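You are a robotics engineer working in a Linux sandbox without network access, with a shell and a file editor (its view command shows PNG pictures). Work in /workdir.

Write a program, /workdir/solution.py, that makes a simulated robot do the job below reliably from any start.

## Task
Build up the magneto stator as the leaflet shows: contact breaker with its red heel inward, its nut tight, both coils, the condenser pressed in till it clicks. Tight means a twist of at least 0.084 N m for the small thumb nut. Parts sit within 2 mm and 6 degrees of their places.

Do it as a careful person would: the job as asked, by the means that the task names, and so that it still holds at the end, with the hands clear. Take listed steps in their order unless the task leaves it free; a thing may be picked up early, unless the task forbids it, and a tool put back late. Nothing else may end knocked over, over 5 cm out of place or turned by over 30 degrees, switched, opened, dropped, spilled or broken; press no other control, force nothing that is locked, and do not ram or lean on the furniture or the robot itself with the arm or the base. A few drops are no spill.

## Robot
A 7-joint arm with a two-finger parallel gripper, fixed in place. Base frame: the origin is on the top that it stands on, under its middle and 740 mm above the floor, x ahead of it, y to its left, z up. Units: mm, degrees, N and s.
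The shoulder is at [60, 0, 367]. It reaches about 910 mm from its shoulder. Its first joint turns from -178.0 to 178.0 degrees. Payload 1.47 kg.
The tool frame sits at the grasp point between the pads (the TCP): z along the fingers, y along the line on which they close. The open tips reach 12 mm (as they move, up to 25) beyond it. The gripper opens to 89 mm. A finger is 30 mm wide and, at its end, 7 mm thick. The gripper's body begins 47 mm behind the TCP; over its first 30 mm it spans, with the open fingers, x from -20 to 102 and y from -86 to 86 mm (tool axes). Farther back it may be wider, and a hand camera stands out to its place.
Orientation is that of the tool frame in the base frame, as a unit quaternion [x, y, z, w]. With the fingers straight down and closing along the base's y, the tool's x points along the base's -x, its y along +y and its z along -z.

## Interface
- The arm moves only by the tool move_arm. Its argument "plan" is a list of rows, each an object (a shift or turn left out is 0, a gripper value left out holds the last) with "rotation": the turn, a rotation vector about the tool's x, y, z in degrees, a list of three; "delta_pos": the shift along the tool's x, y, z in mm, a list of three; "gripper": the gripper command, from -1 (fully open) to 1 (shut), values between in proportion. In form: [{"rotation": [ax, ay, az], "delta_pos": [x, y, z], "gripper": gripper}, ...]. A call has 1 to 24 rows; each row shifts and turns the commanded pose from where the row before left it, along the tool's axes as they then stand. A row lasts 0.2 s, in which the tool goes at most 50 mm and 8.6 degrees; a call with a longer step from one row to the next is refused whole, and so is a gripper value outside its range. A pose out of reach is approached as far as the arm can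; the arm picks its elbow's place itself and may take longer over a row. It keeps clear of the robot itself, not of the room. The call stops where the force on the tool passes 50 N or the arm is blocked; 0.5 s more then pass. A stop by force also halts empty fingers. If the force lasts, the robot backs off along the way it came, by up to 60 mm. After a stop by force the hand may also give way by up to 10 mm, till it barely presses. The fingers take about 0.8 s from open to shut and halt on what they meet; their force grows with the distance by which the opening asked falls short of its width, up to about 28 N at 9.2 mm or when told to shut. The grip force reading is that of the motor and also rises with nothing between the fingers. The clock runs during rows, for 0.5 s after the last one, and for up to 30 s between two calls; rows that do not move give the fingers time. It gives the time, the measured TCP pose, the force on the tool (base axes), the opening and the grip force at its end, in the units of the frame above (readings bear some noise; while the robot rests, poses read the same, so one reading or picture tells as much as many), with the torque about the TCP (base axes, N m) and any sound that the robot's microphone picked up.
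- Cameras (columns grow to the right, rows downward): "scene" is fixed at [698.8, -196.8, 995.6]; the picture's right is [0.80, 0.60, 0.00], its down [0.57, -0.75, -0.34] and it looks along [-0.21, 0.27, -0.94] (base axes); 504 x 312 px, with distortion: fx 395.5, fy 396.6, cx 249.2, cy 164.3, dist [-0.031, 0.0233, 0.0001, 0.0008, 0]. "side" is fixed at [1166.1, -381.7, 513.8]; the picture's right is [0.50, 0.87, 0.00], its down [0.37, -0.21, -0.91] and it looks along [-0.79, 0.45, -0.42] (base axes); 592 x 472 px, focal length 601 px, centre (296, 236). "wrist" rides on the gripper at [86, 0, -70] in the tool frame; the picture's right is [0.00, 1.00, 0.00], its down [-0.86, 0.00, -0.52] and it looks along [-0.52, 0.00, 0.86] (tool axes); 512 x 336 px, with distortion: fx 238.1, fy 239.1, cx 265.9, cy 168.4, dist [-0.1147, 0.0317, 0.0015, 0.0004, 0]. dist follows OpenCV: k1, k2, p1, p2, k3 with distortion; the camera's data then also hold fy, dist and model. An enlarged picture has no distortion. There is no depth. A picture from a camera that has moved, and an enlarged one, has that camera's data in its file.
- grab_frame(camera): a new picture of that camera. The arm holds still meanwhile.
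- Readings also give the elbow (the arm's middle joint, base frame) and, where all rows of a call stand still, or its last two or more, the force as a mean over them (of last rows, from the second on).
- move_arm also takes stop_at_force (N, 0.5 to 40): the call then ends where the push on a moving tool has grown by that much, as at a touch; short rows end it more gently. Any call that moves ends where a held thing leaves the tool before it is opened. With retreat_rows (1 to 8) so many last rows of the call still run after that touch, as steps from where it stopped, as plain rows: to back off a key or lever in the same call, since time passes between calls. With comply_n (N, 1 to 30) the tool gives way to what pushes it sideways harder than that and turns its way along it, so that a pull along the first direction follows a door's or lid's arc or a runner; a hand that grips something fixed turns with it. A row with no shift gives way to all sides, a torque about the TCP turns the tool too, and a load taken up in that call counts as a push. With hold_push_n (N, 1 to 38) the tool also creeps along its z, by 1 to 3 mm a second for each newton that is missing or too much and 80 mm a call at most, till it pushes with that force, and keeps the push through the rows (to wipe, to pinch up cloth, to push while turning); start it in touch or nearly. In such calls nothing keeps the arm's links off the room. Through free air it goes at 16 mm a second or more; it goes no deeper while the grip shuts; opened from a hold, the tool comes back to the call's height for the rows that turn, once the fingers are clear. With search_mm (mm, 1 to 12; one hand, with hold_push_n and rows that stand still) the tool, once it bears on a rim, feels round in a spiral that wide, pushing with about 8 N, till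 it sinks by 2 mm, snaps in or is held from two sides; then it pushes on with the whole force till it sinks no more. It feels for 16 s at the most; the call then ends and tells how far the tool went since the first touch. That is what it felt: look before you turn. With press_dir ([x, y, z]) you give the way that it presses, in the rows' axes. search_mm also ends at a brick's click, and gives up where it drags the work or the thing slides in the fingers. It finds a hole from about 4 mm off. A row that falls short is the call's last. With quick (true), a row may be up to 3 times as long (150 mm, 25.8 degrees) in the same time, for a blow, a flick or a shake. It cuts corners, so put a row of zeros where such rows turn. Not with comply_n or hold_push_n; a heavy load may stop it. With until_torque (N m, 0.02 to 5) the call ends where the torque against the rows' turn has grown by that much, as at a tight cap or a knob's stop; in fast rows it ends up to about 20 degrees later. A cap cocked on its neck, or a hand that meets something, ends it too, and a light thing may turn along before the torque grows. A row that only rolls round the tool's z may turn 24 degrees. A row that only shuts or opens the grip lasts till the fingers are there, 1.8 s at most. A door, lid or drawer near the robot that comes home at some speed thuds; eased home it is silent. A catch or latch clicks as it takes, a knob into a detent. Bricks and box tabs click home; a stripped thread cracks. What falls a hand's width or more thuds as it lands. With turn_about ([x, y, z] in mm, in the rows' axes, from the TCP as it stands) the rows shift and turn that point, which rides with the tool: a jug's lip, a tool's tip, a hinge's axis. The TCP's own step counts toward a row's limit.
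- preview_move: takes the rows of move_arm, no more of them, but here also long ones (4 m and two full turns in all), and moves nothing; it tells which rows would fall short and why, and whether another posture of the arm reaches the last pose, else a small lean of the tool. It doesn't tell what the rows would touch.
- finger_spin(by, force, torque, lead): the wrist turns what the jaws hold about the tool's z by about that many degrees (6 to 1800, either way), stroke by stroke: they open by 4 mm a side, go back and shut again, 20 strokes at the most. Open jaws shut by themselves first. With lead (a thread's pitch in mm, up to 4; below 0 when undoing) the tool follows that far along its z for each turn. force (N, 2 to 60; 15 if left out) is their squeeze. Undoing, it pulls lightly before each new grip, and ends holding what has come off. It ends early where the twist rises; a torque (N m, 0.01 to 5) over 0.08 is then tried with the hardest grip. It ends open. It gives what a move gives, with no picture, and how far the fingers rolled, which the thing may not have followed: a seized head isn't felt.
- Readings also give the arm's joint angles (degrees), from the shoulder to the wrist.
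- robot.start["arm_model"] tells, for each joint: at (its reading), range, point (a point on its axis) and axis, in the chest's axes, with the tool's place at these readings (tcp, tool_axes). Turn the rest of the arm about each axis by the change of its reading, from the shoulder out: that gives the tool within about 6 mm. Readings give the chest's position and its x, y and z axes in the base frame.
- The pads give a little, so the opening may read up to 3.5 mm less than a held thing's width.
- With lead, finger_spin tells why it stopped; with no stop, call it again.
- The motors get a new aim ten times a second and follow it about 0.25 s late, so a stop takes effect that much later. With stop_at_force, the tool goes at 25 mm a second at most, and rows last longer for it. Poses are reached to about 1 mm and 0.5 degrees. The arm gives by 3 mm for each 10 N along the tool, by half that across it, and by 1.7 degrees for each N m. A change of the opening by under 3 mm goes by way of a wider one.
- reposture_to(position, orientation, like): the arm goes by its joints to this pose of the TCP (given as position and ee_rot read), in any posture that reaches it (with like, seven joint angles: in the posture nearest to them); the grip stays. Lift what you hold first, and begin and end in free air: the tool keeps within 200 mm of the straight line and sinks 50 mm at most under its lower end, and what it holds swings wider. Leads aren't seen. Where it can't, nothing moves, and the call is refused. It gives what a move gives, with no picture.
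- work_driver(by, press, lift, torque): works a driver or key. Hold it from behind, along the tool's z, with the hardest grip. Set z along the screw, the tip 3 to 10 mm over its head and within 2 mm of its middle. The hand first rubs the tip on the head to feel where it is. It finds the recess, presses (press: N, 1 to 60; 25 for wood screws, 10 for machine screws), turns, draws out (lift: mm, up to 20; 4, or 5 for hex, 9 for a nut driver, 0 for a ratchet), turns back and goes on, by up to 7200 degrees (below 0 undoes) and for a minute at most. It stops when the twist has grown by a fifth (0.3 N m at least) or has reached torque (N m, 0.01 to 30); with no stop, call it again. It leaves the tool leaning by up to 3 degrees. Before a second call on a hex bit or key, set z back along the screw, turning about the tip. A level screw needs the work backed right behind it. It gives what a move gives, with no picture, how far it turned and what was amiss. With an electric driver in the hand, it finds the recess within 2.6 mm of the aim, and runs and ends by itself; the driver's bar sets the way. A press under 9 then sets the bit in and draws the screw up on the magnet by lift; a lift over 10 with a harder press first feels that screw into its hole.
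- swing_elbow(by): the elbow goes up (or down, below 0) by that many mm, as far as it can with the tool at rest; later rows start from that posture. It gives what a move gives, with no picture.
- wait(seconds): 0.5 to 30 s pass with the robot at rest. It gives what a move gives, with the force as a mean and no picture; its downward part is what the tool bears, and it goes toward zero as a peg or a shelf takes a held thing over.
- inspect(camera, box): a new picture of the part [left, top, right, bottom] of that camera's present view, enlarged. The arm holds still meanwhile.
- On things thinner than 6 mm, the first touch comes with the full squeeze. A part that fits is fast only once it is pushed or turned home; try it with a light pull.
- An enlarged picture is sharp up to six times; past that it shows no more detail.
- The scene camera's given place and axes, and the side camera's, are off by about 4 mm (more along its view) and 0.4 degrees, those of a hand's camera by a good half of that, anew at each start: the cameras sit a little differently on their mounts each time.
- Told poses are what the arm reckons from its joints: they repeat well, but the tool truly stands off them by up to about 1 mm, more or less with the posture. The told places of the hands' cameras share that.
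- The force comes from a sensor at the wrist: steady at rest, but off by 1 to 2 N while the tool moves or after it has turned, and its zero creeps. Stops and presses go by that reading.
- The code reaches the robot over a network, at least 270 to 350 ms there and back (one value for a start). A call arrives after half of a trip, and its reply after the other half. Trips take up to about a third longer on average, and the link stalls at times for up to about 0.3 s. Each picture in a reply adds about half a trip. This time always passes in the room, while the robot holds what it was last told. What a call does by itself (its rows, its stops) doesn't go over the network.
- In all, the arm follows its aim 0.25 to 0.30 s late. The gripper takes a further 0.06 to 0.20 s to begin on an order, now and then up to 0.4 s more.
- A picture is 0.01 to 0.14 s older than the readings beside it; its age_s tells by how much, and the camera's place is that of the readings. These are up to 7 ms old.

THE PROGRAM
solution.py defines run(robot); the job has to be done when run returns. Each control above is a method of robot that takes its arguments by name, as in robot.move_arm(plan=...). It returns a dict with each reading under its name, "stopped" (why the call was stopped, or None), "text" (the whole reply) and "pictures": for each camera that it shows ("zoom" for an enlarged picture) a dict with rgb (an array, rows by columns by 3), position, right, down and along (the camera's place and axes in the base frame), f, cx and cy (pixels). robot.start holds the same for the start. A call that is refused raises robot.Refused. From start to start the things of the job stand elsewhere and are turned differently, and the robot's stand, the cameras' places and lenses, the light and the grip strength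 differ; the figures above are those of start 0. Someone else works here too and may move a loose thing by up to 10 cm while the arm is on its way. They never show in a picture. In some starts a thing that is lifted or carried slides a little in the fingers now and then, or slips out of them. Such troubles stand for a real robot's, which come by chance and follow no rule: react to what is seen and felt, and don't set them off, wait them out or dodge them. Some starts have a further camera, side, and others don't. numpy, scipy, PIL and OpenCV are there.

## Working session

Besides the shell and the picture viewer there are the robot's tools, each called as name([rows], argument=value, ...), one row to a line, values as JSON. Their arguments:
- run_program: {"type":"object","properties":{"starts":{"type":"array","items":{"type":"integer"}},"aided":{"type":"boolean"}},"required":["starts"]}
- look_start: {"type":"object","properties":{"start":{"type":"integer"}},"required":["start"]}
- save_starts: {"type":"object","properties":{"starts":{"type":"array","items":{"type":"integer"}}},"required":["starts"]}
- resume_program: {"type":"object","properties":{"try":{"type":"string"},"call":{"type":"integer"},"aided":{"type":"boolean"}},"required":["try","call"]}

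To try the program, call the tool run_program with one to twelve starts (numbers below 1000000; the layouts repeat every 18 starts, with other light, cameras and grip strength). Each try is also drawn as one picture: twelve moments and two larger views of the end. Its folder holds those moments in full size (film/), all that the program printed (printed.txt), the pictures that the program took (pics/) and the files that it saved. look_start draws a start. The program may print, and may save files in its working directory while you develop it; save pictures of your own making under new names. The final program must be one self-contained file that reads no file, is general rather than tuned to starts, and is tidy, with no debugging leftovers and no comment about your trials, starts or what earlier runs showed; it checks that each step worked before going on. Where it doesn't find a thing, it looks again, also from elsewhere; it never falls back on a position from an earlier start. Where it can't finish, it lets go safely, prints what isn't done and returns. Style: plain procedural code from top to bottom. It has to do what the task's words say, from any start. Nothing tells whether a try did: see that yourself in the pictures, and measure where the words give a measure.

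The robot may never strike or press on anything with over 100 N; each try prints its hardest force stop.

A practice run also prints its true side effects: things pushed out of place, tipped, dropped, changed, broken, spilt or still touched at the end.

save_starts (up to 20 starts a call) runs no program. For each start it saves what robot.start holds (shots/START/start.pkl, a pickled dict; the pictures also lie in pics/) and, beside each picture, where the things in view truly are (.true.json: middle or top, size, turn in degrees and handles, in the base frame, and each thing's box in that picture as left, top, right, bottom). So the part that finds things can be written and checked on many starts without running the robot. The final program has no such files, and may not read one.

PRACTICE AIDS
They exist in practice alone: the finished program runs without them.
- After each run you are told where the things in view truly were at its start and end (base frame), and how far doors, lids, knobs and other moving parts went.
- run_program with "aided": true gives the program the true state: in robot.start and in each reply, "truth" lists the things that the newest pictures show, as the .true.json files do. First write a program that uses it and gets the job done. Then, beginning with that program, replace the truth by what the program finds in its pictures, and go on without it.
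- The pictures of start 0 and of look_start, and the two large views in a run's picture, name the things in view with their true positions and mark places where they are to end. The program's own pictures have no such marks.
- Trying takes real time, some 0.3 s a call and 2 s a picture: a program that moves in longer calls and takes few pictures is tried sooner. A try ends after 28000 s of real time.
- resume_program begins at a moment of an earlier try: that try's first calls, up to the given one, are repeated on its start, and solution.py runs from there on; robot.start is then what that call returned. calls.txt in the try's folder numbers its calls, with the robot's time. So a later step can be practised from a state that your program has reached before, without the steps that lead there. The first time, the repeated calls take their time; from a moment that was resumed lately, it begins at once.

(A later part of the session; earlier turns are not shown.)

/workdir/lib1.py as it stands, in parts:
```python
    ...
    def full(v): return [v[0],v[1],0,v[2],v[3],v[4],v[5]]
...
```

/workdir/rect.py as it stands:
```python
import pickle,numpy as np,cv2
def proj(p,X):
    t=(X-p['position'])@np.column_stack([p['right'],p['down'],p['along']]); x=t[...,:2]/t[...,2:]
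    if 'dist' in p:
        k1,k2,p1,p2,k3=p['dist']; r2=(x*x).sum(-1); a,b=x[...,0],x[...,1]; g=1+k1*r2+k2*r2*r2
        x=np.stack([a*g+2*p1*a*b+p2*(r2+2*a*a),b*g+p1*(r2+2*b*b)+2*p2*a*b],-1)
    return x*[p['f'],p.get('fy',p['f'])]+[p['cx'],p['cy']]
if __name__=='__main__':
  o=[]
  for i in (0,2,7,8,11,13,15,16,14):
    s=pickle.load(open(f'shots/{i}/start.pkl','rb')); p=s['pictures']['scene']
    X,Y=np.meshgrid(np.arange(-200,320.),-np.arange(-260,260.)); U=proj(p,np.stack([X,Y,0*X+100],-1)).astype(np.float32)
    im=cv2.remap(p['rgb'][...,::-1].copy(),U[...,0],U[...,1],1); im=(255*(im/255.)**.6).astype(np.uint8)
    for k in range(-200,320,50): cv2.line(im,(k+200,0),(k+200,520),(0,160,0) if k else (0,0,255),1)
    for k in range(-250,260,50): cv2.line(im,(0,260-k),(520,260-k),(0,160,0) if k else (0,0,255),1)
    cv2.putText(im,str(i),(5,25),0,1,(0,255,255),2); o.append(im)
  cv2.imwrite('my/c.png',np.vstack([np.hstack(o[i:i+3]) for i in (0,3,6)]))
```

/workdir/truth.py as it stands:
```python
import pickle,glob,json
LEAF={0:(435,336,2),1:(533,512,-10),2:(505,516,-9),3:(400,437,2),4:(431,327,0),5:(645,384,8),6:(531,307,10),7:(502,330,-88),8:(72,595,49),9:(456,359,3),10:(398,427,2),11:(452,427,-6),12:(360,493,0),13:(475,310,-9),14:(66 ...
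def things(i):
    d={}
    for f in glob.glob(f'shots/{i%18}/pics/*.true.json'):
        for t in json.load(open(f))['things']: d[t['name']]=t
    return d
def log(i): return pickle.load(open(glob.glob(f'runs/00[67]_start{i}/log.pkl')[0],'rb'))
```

View /workdir/my/b.png

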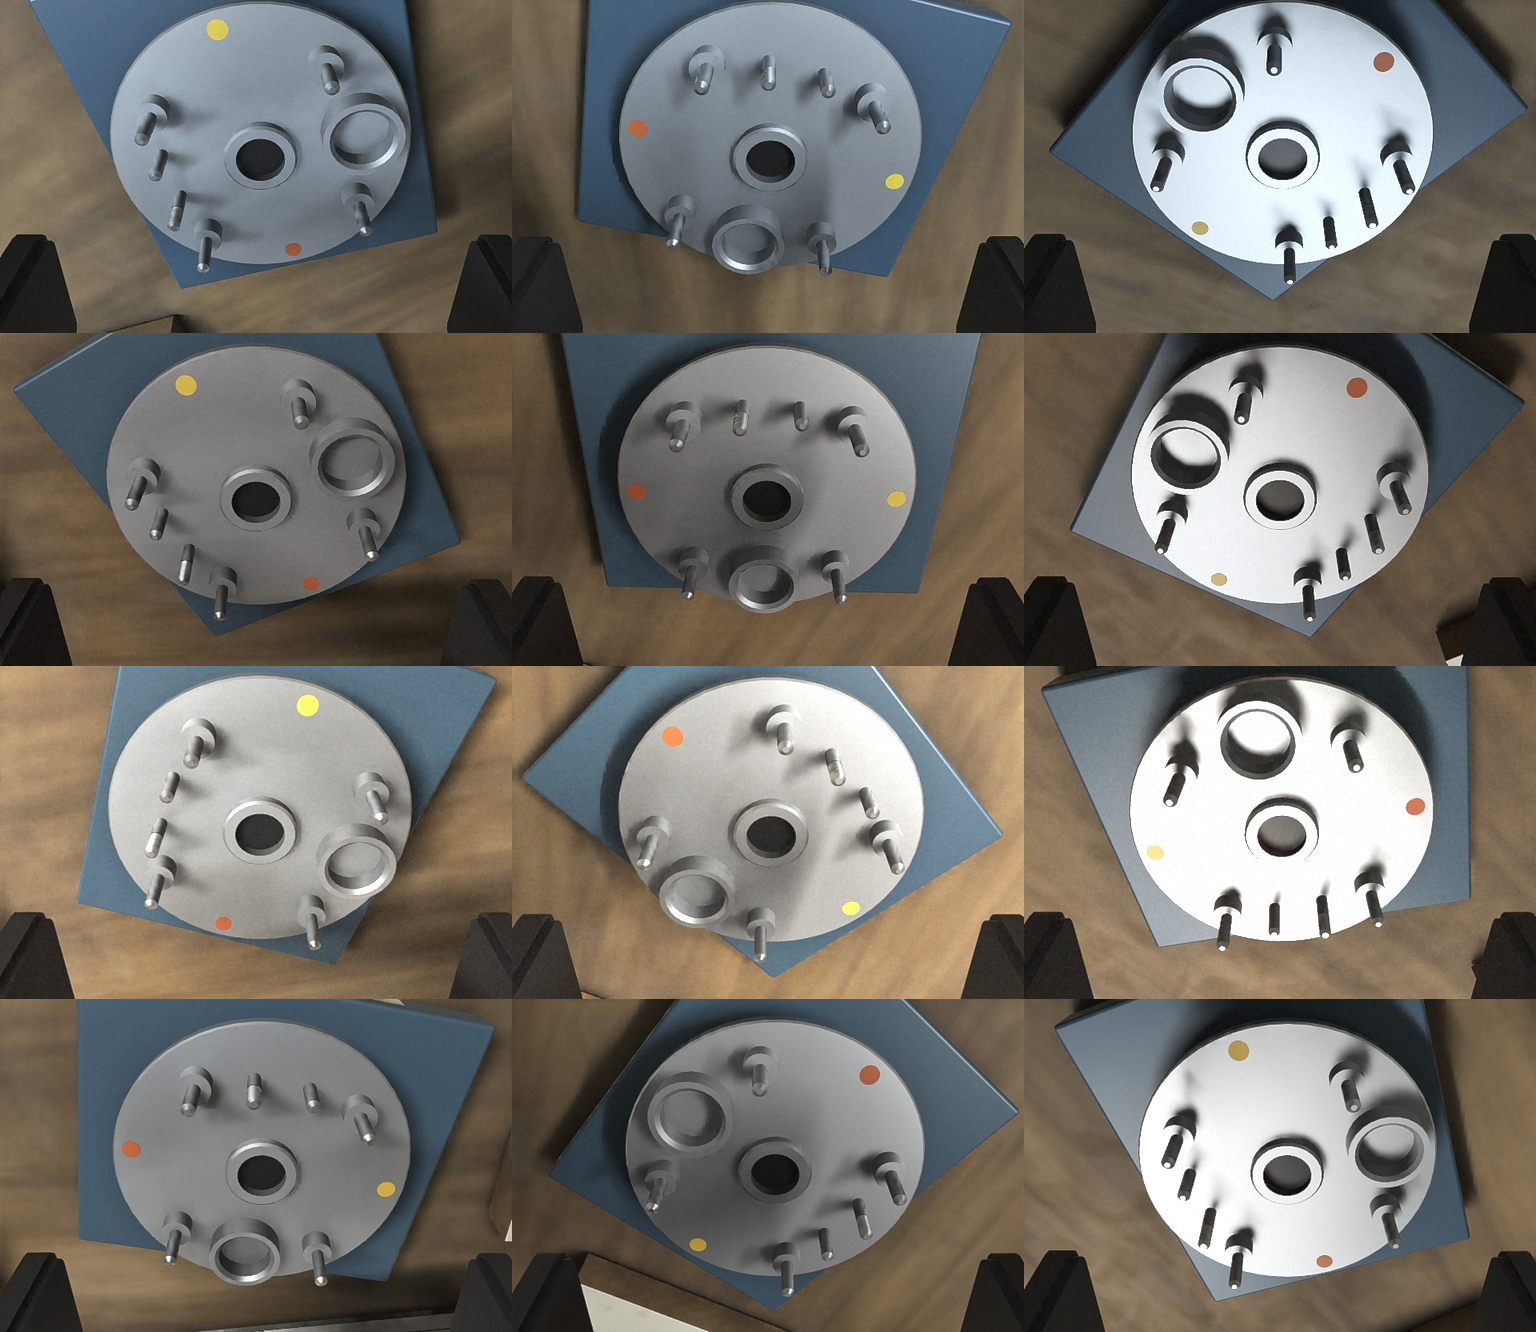

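```bash
cd /workdir && mkdir -p src && cat > col0.py <<'E'
# colour statistics of known spots in the logged pictures
import pickle,numpy as np,cv2
from truth import *
from rect import proj
np.set_printoptions(precision=2,suppress=True,linewidth=170)
def R(y): c,s=np.cos(np.radians(y)),np.sin(np.radians(y)); return np.array([[c,-s,0],[s,c,0],[0,0,1]])
spots={'yellow':('ignition coil',[-3,0,10]),'copper':('lighting coil',[-3,0,10]),'red':('contact breaker',[-4,7,3.3]),'brk':('contact breaker',[0,-4,5]),'nut':('small thumb nut',[0,0,6]),'cond':('condenser',[0,0,12]),'blue':('stator plate',[55,42,-13]),'disc':('stator plate',[25,0,4]),'board':('condenser',[0,18,-14]),'table':('stator plate',[0,75,-26]),'pole':('lighting coil',[-3,33,4])}
out={k:[] for k in spots}; strips={k:[] for k in spots}
for i in range(18):
    L=log(i); T=things(i)
    for k,(n,o) in spots.items():
        X=np.array(T[n]['centre'])+R(T[n]['yaw'])@o
        tag={'ignition coil':'s_b1','contact breaker':'s_b1','small thumb nut':'s_b1','lighting coil':'s_b2','condenser':'s_b2','stator plate':'s_plate'}[n]
        p=[l for l in L if l['tag']==tag][0]['pic']; u=proj(p,X)
        s=cv2.getRectSubPix(p['rgb'],(80,80),tuple(map(float,u))); strips[k].append(s)
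cv2.imwrite('my/a.png',np.vstack([np.hstack(strips[k]) for k in ('yellow','copper','red','nut','cond','blue')])[...,::-1])
cv2.imwrite('my/b.png',np.vstack([np.hstack([cv2.resize(log(i)[0]['start']['pictures']['scene']['rgb'],(400,248)) for i in range(j,j+4) if i<18]+[np.zeros((248,400,3),np.uint8)]*max(0,j+4-18)) for j in range(0,18,4)])[...,::-1])
E
python3 col0.py
```

```text
(no output)
```

View /workdir/my/a.png

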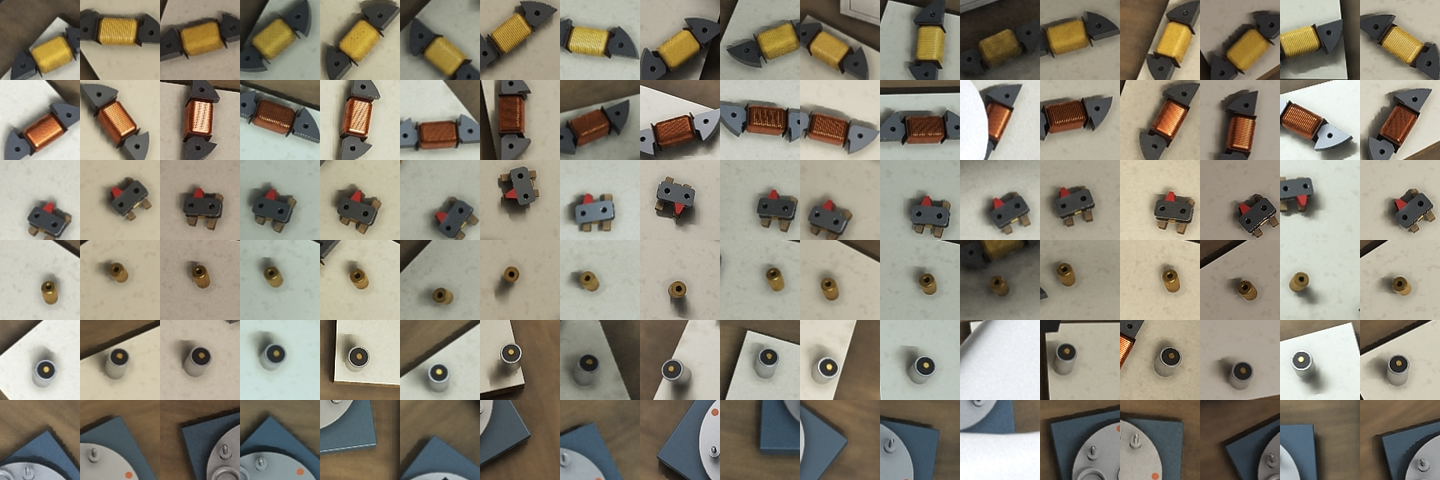

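View /workdir/my/b.png

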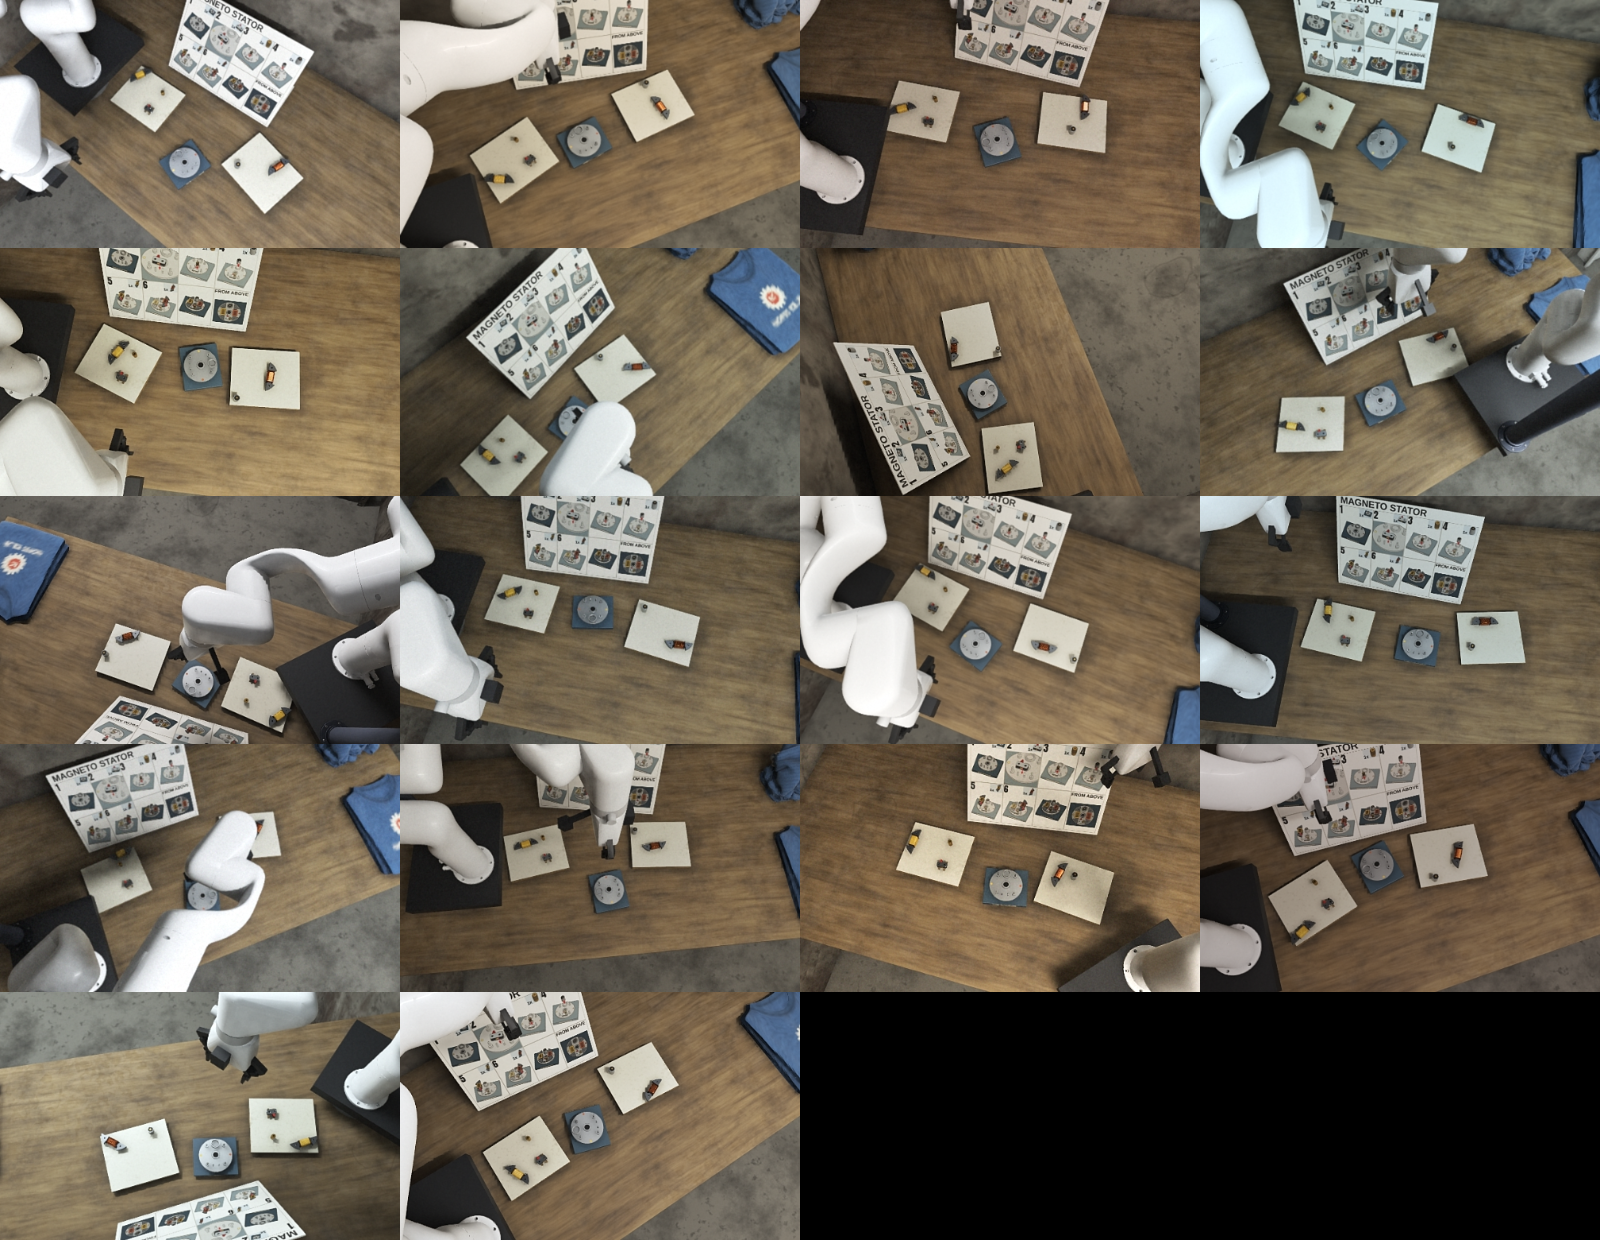

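```bash
cd /workdir && cat > src/10_head.py <<'E'
"""Builds up the magneto stator: breaker, thumb nut, condenser, ignition coil, lighting coil.

Lengths are in mm and angles in degrees. A pose is a 4 x 4 matrix. Each thing has a model of
edges and coloured spots, which is searched for in a picture and then fitted to it.
"""
from types import SimpleNamespace

import cv2
import numpy as np
from scipy.optimize import least_squares
from scipy.spatial.transform import Rotation

inv = np.linalg.inv
norm = np.linalg.norm
UP = np.array([0.0, 0.0, 1.0])


# ---------------------------------------------------------------- geometry

def pose(at=(0, 0, 0), turn=(0, 0, 0)):
    """The pose with a given place and rotation vector."""
    result = np.eye(4)
    result[:3, :3] = Rotation.from_rotvec(np.radians(turn)).as_matrix()
    result[:3, 3] = at
    return result


def flat_pose(x, y, z, yaw=0.0):
    return pose((x, y, z), (0, 0, yaw))


def carry(frame, points):
    """Points given in a frame, as seen from outside it."""
    return np.asarray(points, float) @ frame[:3, :3].T + frame[:3, 3]


def turn_of(frame):
    return np.degrees(Rotation.from_matrix(frame[:3, :3]).as_rotvec())


def yaw_of(frame):
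    return np.degrees(np.arctan2(frame[1, 0], frame[0, 0]))


def tilt_of(frame):
    return np.degrees(np.arccos(np.clip(frame[2, 2], -1, 1)))


def unit(vectors):
    return vectors / (norm(vectors, axis=-1, keepdims=True) + 1e-12)


def ramp(value, zero, one):
    return np.clip((value - zero) / (one - zero), 0, 1)


def box_corners(low, high):
    return np.array([(x, y, z) for x in (low[0], high[0]) for y in (low[1], high[1]) for z in (low[2], high[2])], float)

E
cat > src/20_models.py <<'E'

# ---------------------------------------------------------------- models of the things

BLUE, GOLD, RED, GREY, DARK, WHITE, DULL = range(7)
ANY, BRIGHTER, DARKER = (0, 0, 0), (0.7, 0.6, 0.3), (-0.58, -0.58, -0.58)
WARMER, COOLER, REDDER = (0.7, 0.1, -0.8), (-0.7, -0.1, 0.8), (0.8, -0.5, -0.3)


def edge(points, tangents, inside=ANY, weight=1.0, bulge=0.0, foot=False):
    """Edge samples. Outlines run anticlockwise, and `inside` tells how the colour differs within.

    A sample with a bulge lies on a round thing's axis and stands for its silhouette.
    A foot edge can be seen from outside only.
    """
    rest = np.tile([bulge, weight, *inside, foot], (len(points), 1))
    return np.hstack([points, unit(np.asarray(tangents, float)), rest])


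def ring(x, y, z, radius, count, **look):
    angle = (np.arange(count) + 0.5) * 2 * np.pi / count
    c, s = np.cos(angle), np.sin(angle)
    return edge(np.c_[x + radius * c, y + radius * s, z + 0 * c], np.c_[-s, c, 0 * c], **look)


def line(start, end, count, **look):
    start, end = np.array(start, float), np.array(end, float)
    share = (np.arange(count)[:, None] + 0.5) / count
    return edge(start + share * (end - start), np.tile(end - start, (count, 1)), **look)


def path(corners, z, spacing, **look):
    return np.vstack([line((*a, z), (*b, z), max(1, round(norm(np.subtract(b, a)) / spacing)), **look)
                      for a, b in zip(corners, corners[1:])])


def rectangle(half_x, half_y, z, spacing, corner=0.0, **look):
    a, b = half_x - corner, half_y - corner
    sides = [[(-a, -half_y), (a, -half_y)], [(half_x, -b), (half_x, b)],
             [(a, half_y), (-a, half_y)], [(-half_x, b), (-half_x, -b)]]
    return np.vstack([path(side, z, spacing, **look) for side in sides])


def post(x, y, low, high, radius, count, **look):
    return np.vstack([line((x, y, low), (x, y, high), count, bulge=radius, **look),
                      line((x, y, high), (x, y, low), count, bulge=radius, **look)])


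def spots(colour, z, places, share):
    """Places of one colour, which together have that share in a match."""
    return np.array([(x, y, z, colour, share / len(places)) for x, y in places], float)


def circle(radius, count, x=0.0):
    return [(x + radius * np.cos(a), radius * np.sin(a)) for a in np.arange(count) * 2 * np.pi / count]


def mirrored(places):
    return [(sx * x, sy * y) for x, y in places for sx in (-1, 1) for sy in (-1, 1)]


def model(name, low, high, top, grain, period, edges, paint, rough=()):
    """`top` is the height of the main face, `grain` the search step, `period` the turn after which
    the thing looks the same (0 if round). Rough edges serve for the search but not for the fit."""
    return SimpleNamespace(name=name, low=np.array(low, float), high=np.array(high, float), top=top, grain=grain,
                           period=period, edges=np.vstack(edges), all_edges=np.vstack([*edges, *rough]),
                           paint=np.vstack(paint))


def coil_model(name, colour):
    arc = [(46 * np.sin(a), 25 - 46 * np.cos(a)) for a in np.radians(np.linspace(26.8, 67.6, 12))]
    pole = [(20, -5.5), *arc, (20, 7.5)]
    edges = [path(pole, 14.3, 2), path([(-x, y) for x, y in pole[::-1]], 14.3, 2),
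             ring(-27, 0, 14.3, 2.25, 16, inside=DARKER), ring(27, 0, 14.3, 2.25, 16, inside=DARKER)]
    flanges = [line((x, -9, 20), (x, 9, 20), 8) for x in (-16.5, 16.5)]
    paint = [spots(colour, 19.5, mirrored([(3, 2), (9, 2), (3, 6), (9, 6)]), 0.35),
             spots(GREY, 14.3, [(-33, 2), (33, 2), (-25, -7), (25, -7)], 0.1)]
    return model(name, (-42.5, -16, 0), (42.5, 10, 20), 14.3, 1.2, 360, edges, paint, flanges)


PLATE = model(
    "stator plate", (-65, -56, 0), (65, 56, 51), 30, 1.5, 360,
    [ring(0, 0, 29.85, 48.6, 120, inside=BRIGHTER), ring(-43, 0, 30.1, 3, 16, inside=WARMER, weight=2),
     ring(43, 0, 30.1, 3, 16, inside=WARMER, weight=2), ring(0, 0, 34.1, 7.87, 24, inside=DARKER),
     ring(0, 0, 34, 11.14, 24, weight=0.5), ring(0, 33, 38.05, 12.47, 32), ring(0, 33, 38.05, 10.48, 28),
     *[post(x, y, 40, 49, 2, 5) for x, y in mirrored([(25, 27)])]],
    [spots(BLUE, 13, mirrored([(58, 49), (58, 33), (42, 49)]), 0.25), spots(GREY, 30, circle(20, 8), 0.05),
     spots(DARK, 34, circle(3, 4), 0.05), spots(GOLD, 30, circle(1, 3, -43), 0.08),
     spots(RED, 30, circle(1, 3, 43), 0.08)],
    [rectangle(64.5, 55.5, 13, 6, 3, inside=COOLER)])
BREAKER = model(
    "contact breaker", (-15, -8.5, 0), (15, 16, 10), 10, 0.6, 360,
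    [rectangle(15, 7.5, 10, 1.2, 3), ring(-8.5, 0, 10, 2.25, 20, inside=DARKER), ring(8.5, 0, 10, 2.45, 20, inside=DARKER)],
    [spots(RED, 8.3, [(-4, 10), (-4, 12), (-4, 14), (-5.5, 11), (-2.5, 11)], 0.3),
     spots(GREY, 10, mirrored([(3, 4), (12, 4)]), 0.1)],
    [path([(-0.5, 9), (-2.5, 16), (-5.5, 16), (-7.5, 9)], 8.3, 1.5)])
NUT = model(
    "thumb nut", (-6.5, -6.5, 0), (6.5, 6.5, 21), 21, 0.3, 0,
    [ring(0, 0, 20.3, 2, 24, inside=DARKER), ring(0, 0, 21, 2.5, 24, weight=0.5), ring(0, 0, 21, 5.3, 40),
     post(0, 0, 7, 19, 6.45, 10, inside=WARMER), ring(0, 0, 0.3, 5.6, 24, inside=WARMER, foot=True, weight=0.5)],
    [spots(GOLD, 21, circle(4, 8), 0.2), spots(GOLD, 10, circle(2, 4), 0.15), spots(DARK, 21, circle(0.7, 3), 0.1)])
CONDENSER = model(
    "condenser", (-9, -9, 0), (9, 9, 28), 26.5, 0.4, 0,
    [ring(0, 0, 26.5, 7.5, 48, inside=DARKER), ring(0, 0, 28, 2.1, 16, weight=0.5),
     ring(0, 0, 25.1, 9, 48, weight=0.5), post(0, 0, 4, 23, 9, 12)],
    [spots(GOLD, 28, circle(0.8, 3), 0.2), spots(DARK, 26.5, circle(5.3, 8), 0.15), spots(GREY, 26.5, circle(6, 8), 0.1)],
    [ring(0, 0, 27.4, 2.4, 16, inside=WARMER)])
IGNITION = coil_model("ignition coil", GOLD)
LIGHTING = coil_model("lighting coil", RED)
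BOARD = model(
    "board", (-100, -85, 0), (100, 85, 20), 20, 4.0, 180,
    [rectangle(100, 85, 20, 10, 4, inside=BRIGHTER)],
    [spots(WHITE, 20, mirrored([(88, 73), (88, 25), (45, 73), (0, 73), (45, 25)]), 0.3),
     spots(DULL, 20, mirrored([(116, 60), (116, 20), (75, 101), (25, 101)]), 0.25)])

E
cat > src/30_vision.py <<'E'

# ---------------------------------------------------------------- seeing

def make_view(picture, mount=np.eye(4), blocks=()):
    """A picture with its camera. Blocks are boxes (pose, low, high) that hide what is behind them."""
    camera = np.eye(4)
    camera[:3] = np.column_stack([picture[key] for key in ("right", "down", "along", "position")])
    camera[:3, :3] = Rotation.from_matrix(camera[:3, :3]).as_matrix()
    return SimpleNamespace(rgb=cv2.GaussianBlur(np.asarray(picture["rgb"], np.float32), (0, 0), 0.7),
                           pose=camera @ mount, blocks=list(blocks), dist=picture.get("dist"),
                           focal=np.array([picture["f"], picture.get("fy", picture["f"])]),
                           centre=np.array([picture["cx"], picture["cy"]]))


def project(view, points):
    local = (points - view.pose[:3, 3]) @ view.pose[:3, :3]
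    ray = local[..., :2] / np.maximum(local[..., 2:], 1.0)
    if view.dist is not None:
        r2 = np.minimum((ray ** 2).sum(-1, keepdims=True), 3.0)
        ray = ray * (1 + view.dist[0] * r2 + view.dist[1] * r2 ** 2)
    return ray * view.focal + view.centre


def in_sight(view, points):
    """Which points are within the picture and not behind a block."""
    pixels = project(view, points)
    seen = ((pixels > 2) & (pixels < np.array(view.rgb.shape[1::-1]) - 3)).all(-1)
    for frame, low, high in view.blocks:
        eye = carry(inv(frame), view.pose[:3, 3])
        way = carry(inv(frame), points) - eye + 1e-9
        a, b = (low - eye) / way, (high - eye) / way
        enter, leave = np.minimum(a, b).max(-1), np.maximum(a, b).min(-1)
        seen &= ~((enter < leave) & (enter < 1) & (leave > 0))
    return seen


def pixel_size(view, point):
    return (point - view.pose[:3, 3]) @ view.pose[:3, 2] / view.focal[0]


def placed_edges(view, edges, frame):
    """Points and tangents of a model's edges in the base frame, and which of them face the camera."""
    points, tangents = carry(frame, edges[:, :3]), edges[:, 3:6] @ frame[:3, :3].T
    to_eye = view.pose[:3, 3] - points
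    points = points + edges[:, 6:7] * unit(np.cross(tangents, to_eye))
    facing = (edges[:, 11] == 0) | ((np.cross(tangents, frame[:3, 2]) * unit(to_eye)).sum(1) > 0.15)
    return points, tangents, facing


def feature_maps(rgb, seen, width):
    """Per pixel: the strength of an edge in each of 12 directions, then the likeness to each colour."""
    log = np.log(rgb + 15)
    gx, gy = (cv2.Sobel(log, cv2.CV_32F, *order, scale=0.125) for order in ((1, 0), (0, 1)))
    along, across, power = (cv2.GaussianBlur(part.mean(2), (0, 0), 0.6)
                            for part in (gx * gx - gy * gy, 2 * gx * gy, gx * gx + gy * gy))
    gain = 1 / (power + 0.03 ** 2)
    maps = [gain * (along * np.cos(a) + across * np.sin(a)) for a in np.arange(12) * np.pi / 6]
    log = np.log(rgb + 6)
    ruddy, sallow, light = log[..., 0] - log[..., 1], log[..., 1] - log[..., 2], log.mean(2)
    weight = seen.astype(np.float32) + 1e-4
    contrast = light - cv2.blur(light * weight, (width, width)) / cv2.blur(weight, (width, width))
    grey = ramp(np.maximum(abs(ruddy) * 1.3, abs(sallow)), 0.4, 0.22)
    white = grey * ramp(contrast, -0.05, 0.15)
    maps += [ramp(ruddy + sallow, -0.02, -0.2), ramp(sallow, 0.35, 0.65) * ramp(ruddy, 0.55, 0.35),
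             ramp(ruddy, 0.3, 0.5), grey, ramp(contrast, -0.1, -0.5), white, 1 - white]
    return np.stack(maps).astype(np.float32) * cv2.erode(seen.astype(np.float32), np.ones((3, 3)))


def scan(view, thing, frames, reach, grain=None, count=1):
    """Slides a model, in each of the given poses, up to `reach` along its main face.

    Gives the best places as (score, pose); the score is 1 for a perfect match.
    """
    plane = frames[0] @ flat_pose(0, 0, thing.top)
    pixel = pixel_size(view, plane[:3, 3])
    step = max(grain or thing.grain, 0.8 * pixel)
    eye = carry(inv(plane), view.pose[:3, 3])

    def on_plane(points):
        points = carry(inv(plane), points)
        return (eye[:2] + (points[:, :2] - eye[:2]) * eye[2] / (eye[2] - points[:, 2:])) / step

    edges, templates = thing.all_edges, []
    for frame in frames:
        points, tangents, facing = placed_edges(view, edges, frame)
        places = on_plane(points[facing])
        way = on_plane((points + 0.1 * tangents)[facing]) - places
        direction = np.round(np.arctan2(way[:, 0], -way[:, 1]) * 12 / np.pi) % 12
        weights = edges[facing, 7] / edges[facing, 7].sum() * (1 - thing.paint[:, 4].sum())
        places = np.round(np.vstack([places, on_plane(carry(frame, thing.paint[:, :3]))])).astype(int)
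        templates.append((places, np.r_[direction, 12 + thing.paint[:, 3]].astype(int), np.r_[weights, thing.paint[:, 4]]))

    slide, rim = int(np.ceil(reach / step)), max(abs(places).max() for places, _, _ in templates)
    ticks = np.arange(-slide - rim, slide + rim + 1) * step
    grid = carry(plane, np.dstack([*np.meshgrid(ticks, ticks), np.zeros((len(ticks),) * 2)]))
    rgb = cv2.GaussianBlur(view.rgb, (0, 0), 0.4 * step / pixel) if step > 1.5 * pixel else view.rgb
    flat = cv2.remap(rgb, project(view, grid).astype(np.float32), None, cv2.INTER_LINEAR, borderMode=cv2.BORDER_REPLICATE)
    maps = feature_maps(flat, in_sight(view, grid), 3 * rim)

    size = 2 * slide + 1
    best, which = np.full((size, size), -1, np.float32), np.zeros((size, size), int)
    for index, (places, channels, weights) in enumerate(templates):
        score = np.zeros((size, size), np.float32)
        for (x, y), channel, weight in zip((places + rim).tolist(), channels.tolist(), weights.tolist()):
            score += weight * maps[channel, y:y + size, x:x + size]
        which[score > best] = index
        best = np.maximum(best, score)
    found = []
    for _ in range(count):
        y, x = np.unravel_index(best.argmax(), best.shape)
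        shift = plane[:3, :2] @ ((x - slide) * step, (y - slide) * step)
        found.append((float(best[y, x]), pose(shift) @ frames[which[y, x]]))
        cv2.circle(best, (int(x), int(y)), int(rim), -1, -1)
    return found


def fit(view, thing, frame, prior, spread, reach):
    """Fits a model's edges to the picture, starting within `reach` of them.

    `spread` tells how far (x, y, z, then turns, in the thing's axes) it may well be from `prior`.
    Gives the pose and the share of the edges in sight that were found there.
    """
    edges, pivot = thing.edges, flat_pose(0, 0, thing.top)
    pixel = pixel_size(view, carry(frame, pivot[:3, 3]))
    widest = max(reach / pixel, 2.0)
    for width in np.geomspace(widest, 1.5, 6).tolist() + [1.5, 1.5]:
        points, tangents, facing = placed_edges(view, edges, frame)
        use = facing & in_sight(view, points)
        if use.sum() < 12:
            return frame, 0.0
        points, tangents, weight, inside = points[use], tangents[use], edges[use, 7], edges[use, 8:11]
        pixels = project(view, points)
        way = unit(project(view, points + 0.1 * tangents) - pixels)
        normal = np.c_[way[:, 1], -way[:, 0]]

        offsets = np.arange(-round(4 * width) - 3, round(4 * width) + 4) / 2
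        places = pixels[:, None] + normal[:, None] * offsets[:, None]
        profile = sum(cv2.remap(view.rgb, (places + side * way[:, None]).astype(np.float32), None, cv2.INTER_LINEAR,
                                borderMode=cv2.BORDER_REPLICATE) for side in (-1, 0, 1)) / 3
        change = profile[:, 4:] - profile[:, :-4]
        signed = np.maximum((change * inside[:, None]).sum(2), 0)
        strength = np.where(inside.any(1)[:, None], signed, norm(change, axis=2))
        strength /= profile.mean((1, 2))[:, None] + 30
        left, middle, right = strength[:, :-2], strength[:, 1:-1], strength[:, 2:]
        offsets = offsets[3:-3]
        trust = middle ** 2 / (middle ** 2 + 0.08 ** 2) * ((middle >= left) & (middle > right))
        pick = (np.arange(len(points)), (trust * middle ** 0.3 * np.exp(-0.5 * (offsets / width) ** 2)).argmax(1))
        bend = np.minimum(left[pick] - 2 * middle[pick] + right[pick], -1e-6)
        miss = offsets[pick[1]] + np.clip(0.25 * (left[pick] - right[pick]) / bend, -0.25, 0.25)
        trust = trust[pick]

        centre, axes = carry(frame, pivot[:3, 3]), frame[:3, :3].T
        motions = [axis + 0 * points for axis in axes] + [np.cross(np.radians(axis), points - centre) for axis in axes]
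        slope = np.column_stack([((project(view, points + 0.01 * m) - pixels) * normal).sum(1) * 100 for m in motions])
        gap = inv(frame @ pivot) @ prior @ pivot
        stiffness = 1 / np.array(spread, float) ** 2
        pull, move = stiffness * np.r_[gap[:3, 3], turn_of(gap)], np.zeros(6)
        for _ in range(4):
            heed = weight * trust / (1 + ((miss - slope @ move) / (0.4 * width)) ** 2) / max(1.0, width / 1.5) ** 2
            move = np.linalg.solve(slope.T * heed @ slope + np.diag(stiffness), slope.T * heed @ miss + pull)
        frame = frame @ pivot @ pose(move[:3], move[3:]) @ inv(pivot)
    near = abs(miss - slope @ move) < max(1.0, 0.2 / pixel)
    return frame, float((weight * trust * near).sum() / weight.sum())


def turned(frame, thing):
    """A pose in all the turns about its z that look different."""
    return [frame @ flat_pose(0, 0, 0, yaw) for yaw in range(0, thing.period or 1, 5)]

E
cat > dev.py <<'E'
import glob,pickle,time,cv2,numpy as np
from truth import *
for f in sorted(glob.glob('/workdir/src/[1-8]*.py')): exec(compile(open(f).read(),f,'exec'))
np.set_printoptions(precision=2,suppress=True,linewidth=170)
NAMES={'stator plate':PLATE,'contact breaker':BREAKER,'small thumb nut':NUT,'condenser':CONDENSER,'ignition coil':IGNITION,'lighting coil':LIGHTING}
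def true_pose(t):
    n=t['name']; c=t['centre']; z=t['foot_top_z'][0]
    if 'coil' in n: return flat_pose(c[0],c[1],z,t['yaw']+90)@flat_pose(0,3,0)
    if n=='contact breaker': return flat_pose(c[0],c[1],z,t['yaw'])@flat_pose(0,-4,0)
    return flat_pose(c[0],c[1],z,t['yaw'])
def draw(view,items,k=1,txt=''):
    im=cv2.resize(np.clip(view.rgb,0,255).astype(np.uint8)[...,::-1].copy(),None,fx=k,fy=k,interpolation=cv2.INTER_CUBIC)
    for thing,T in items:
        p,t,f=placed_edges(view,thing.all_edges,T); s=in_sight(view,p)
        for u,ok in zip((project(view,p[f])+.5)*k-.5,s[f]):
            if abs(u).max()<5000: cv2.circle(im,tuple(int(v) for v in np.round(u*8)),6,(0,255,0) if ok else (0,0,255),-1,cv2.LINE_AA,3)
    cv2.putText(im,txt,(3,14),0,.45,(255,0,255),1); return im
def sheet(ims,cols,name='my/a.png'):
    h=max(i.shape[0] for i in ims); w=max(i.shape[1] for i in ims); o=[]
    for i in ims: z=np.zeros((h,w,3),np.uint8); z[:i.shape[0],:i.shape[1]]=i; o.append(z)
    while len(o)%cols: o.append(0*o[0])
    cv2.imwrite(name,np.vstack([np.hstack(o[i:i+cols]) for i in range(0,len(o),cols)]))
def vec(T): return np.r_[T[:3,3],turn_of(T)]
E
cat > t1.py <<'E'
from dev import *
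h=np.array([0.39,3.12,1.77,-0.12,-0.25,-0.27]); M=pose(h[:3],h[3:])
L=pickle.load(open('runs/004_start0/log.pkl','rb'))+[dict(l,tag='stator plate') for l in pickle.load(open('runs/003_start0/log.pkl','rb')) if l['tag']=='plate']; TH=things(0); ims=[]
for n,m in NAMES.items():
    T0=true_pose(TH[n]); R=[]; t0=time.time()
    for k,l in enumerate([l for l in L if l['tag']==n]):
        v=make_view(l['pic'],M)
        s,T=scan(v,m,turned(T0@flat_pose(5,-4,0,2),m),15)[0]
        T2,q=fit(v,m,T,T,(20,20,3,1,1,20),m.grain)
        R.append(np.r_[vec(inv(T0)@T2),s,q])
        if k in (0,3): ims.append(draw(v,[(m,T2)],1,'%.2f %.2f'%(s,q)))
    R=np.array(R); print(n,'%.2fs'%((time.time()-t0)/len(R)),'\n mean',R.mean(0),'\n std ',R.std(0),'min',R[:,6:].min(0))
sheet(ims,3)
E
python3 t1.py
```

```text
stator plate 0.10s 
 mean [ 0.51 -0.85 -0.19  0.1  -0.01 -0.36  0.65  0.87] 
 std  [0.1  0.3  0.25 0.29 0.22 0.02 0.03 0.05] min [0.59 0.78]
contact breaker 0.06s 
 mean [ 0.44 -0.21 -0.57  0.16 -0.28  0.46  0.91  0.85] 
 std  [0.55 0.67 1.12 0.51 0.47 0.41 0.02 0.05] min [0.87 0.73]
small thumb nut 0.02s 
 mean [  0.6   -0.05   1.24   0.21   0.16 -13.9    0.76   0.7 ] 
 std  [ 0.49  0.85  1.04  0.35  0.37 31.03  0.05  0.06] min [0.66 0.59]
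condenser 0.02s 
 mean [-0.66 -0.39 -1.72 -0.07 -0.63  1.72  0.86  0.82] 
 std  [0.19 0.11 0.31 1.03 0.72 7.27 0.06 0.03] min [0.7  0.79]
ignition coil 0.05s 
 mean [-0.26  0.96  0.21 -0.33  0.2  -0.24  0.77  0.89] 
 std  [0.31 0.37 0.36 0.21 0.11 0.1  0.02 0.02] min [0.74 0.86]
lighting coil 0.04s 
 mean [-0.58 -0.03 -0.84 -0.35  0.12  0.49  0.69  0.75] 
 std  [0.54 0.31 0.79 0.42 0.36 0.5  0.08 0.1 ] min [0.51 0.52]
```

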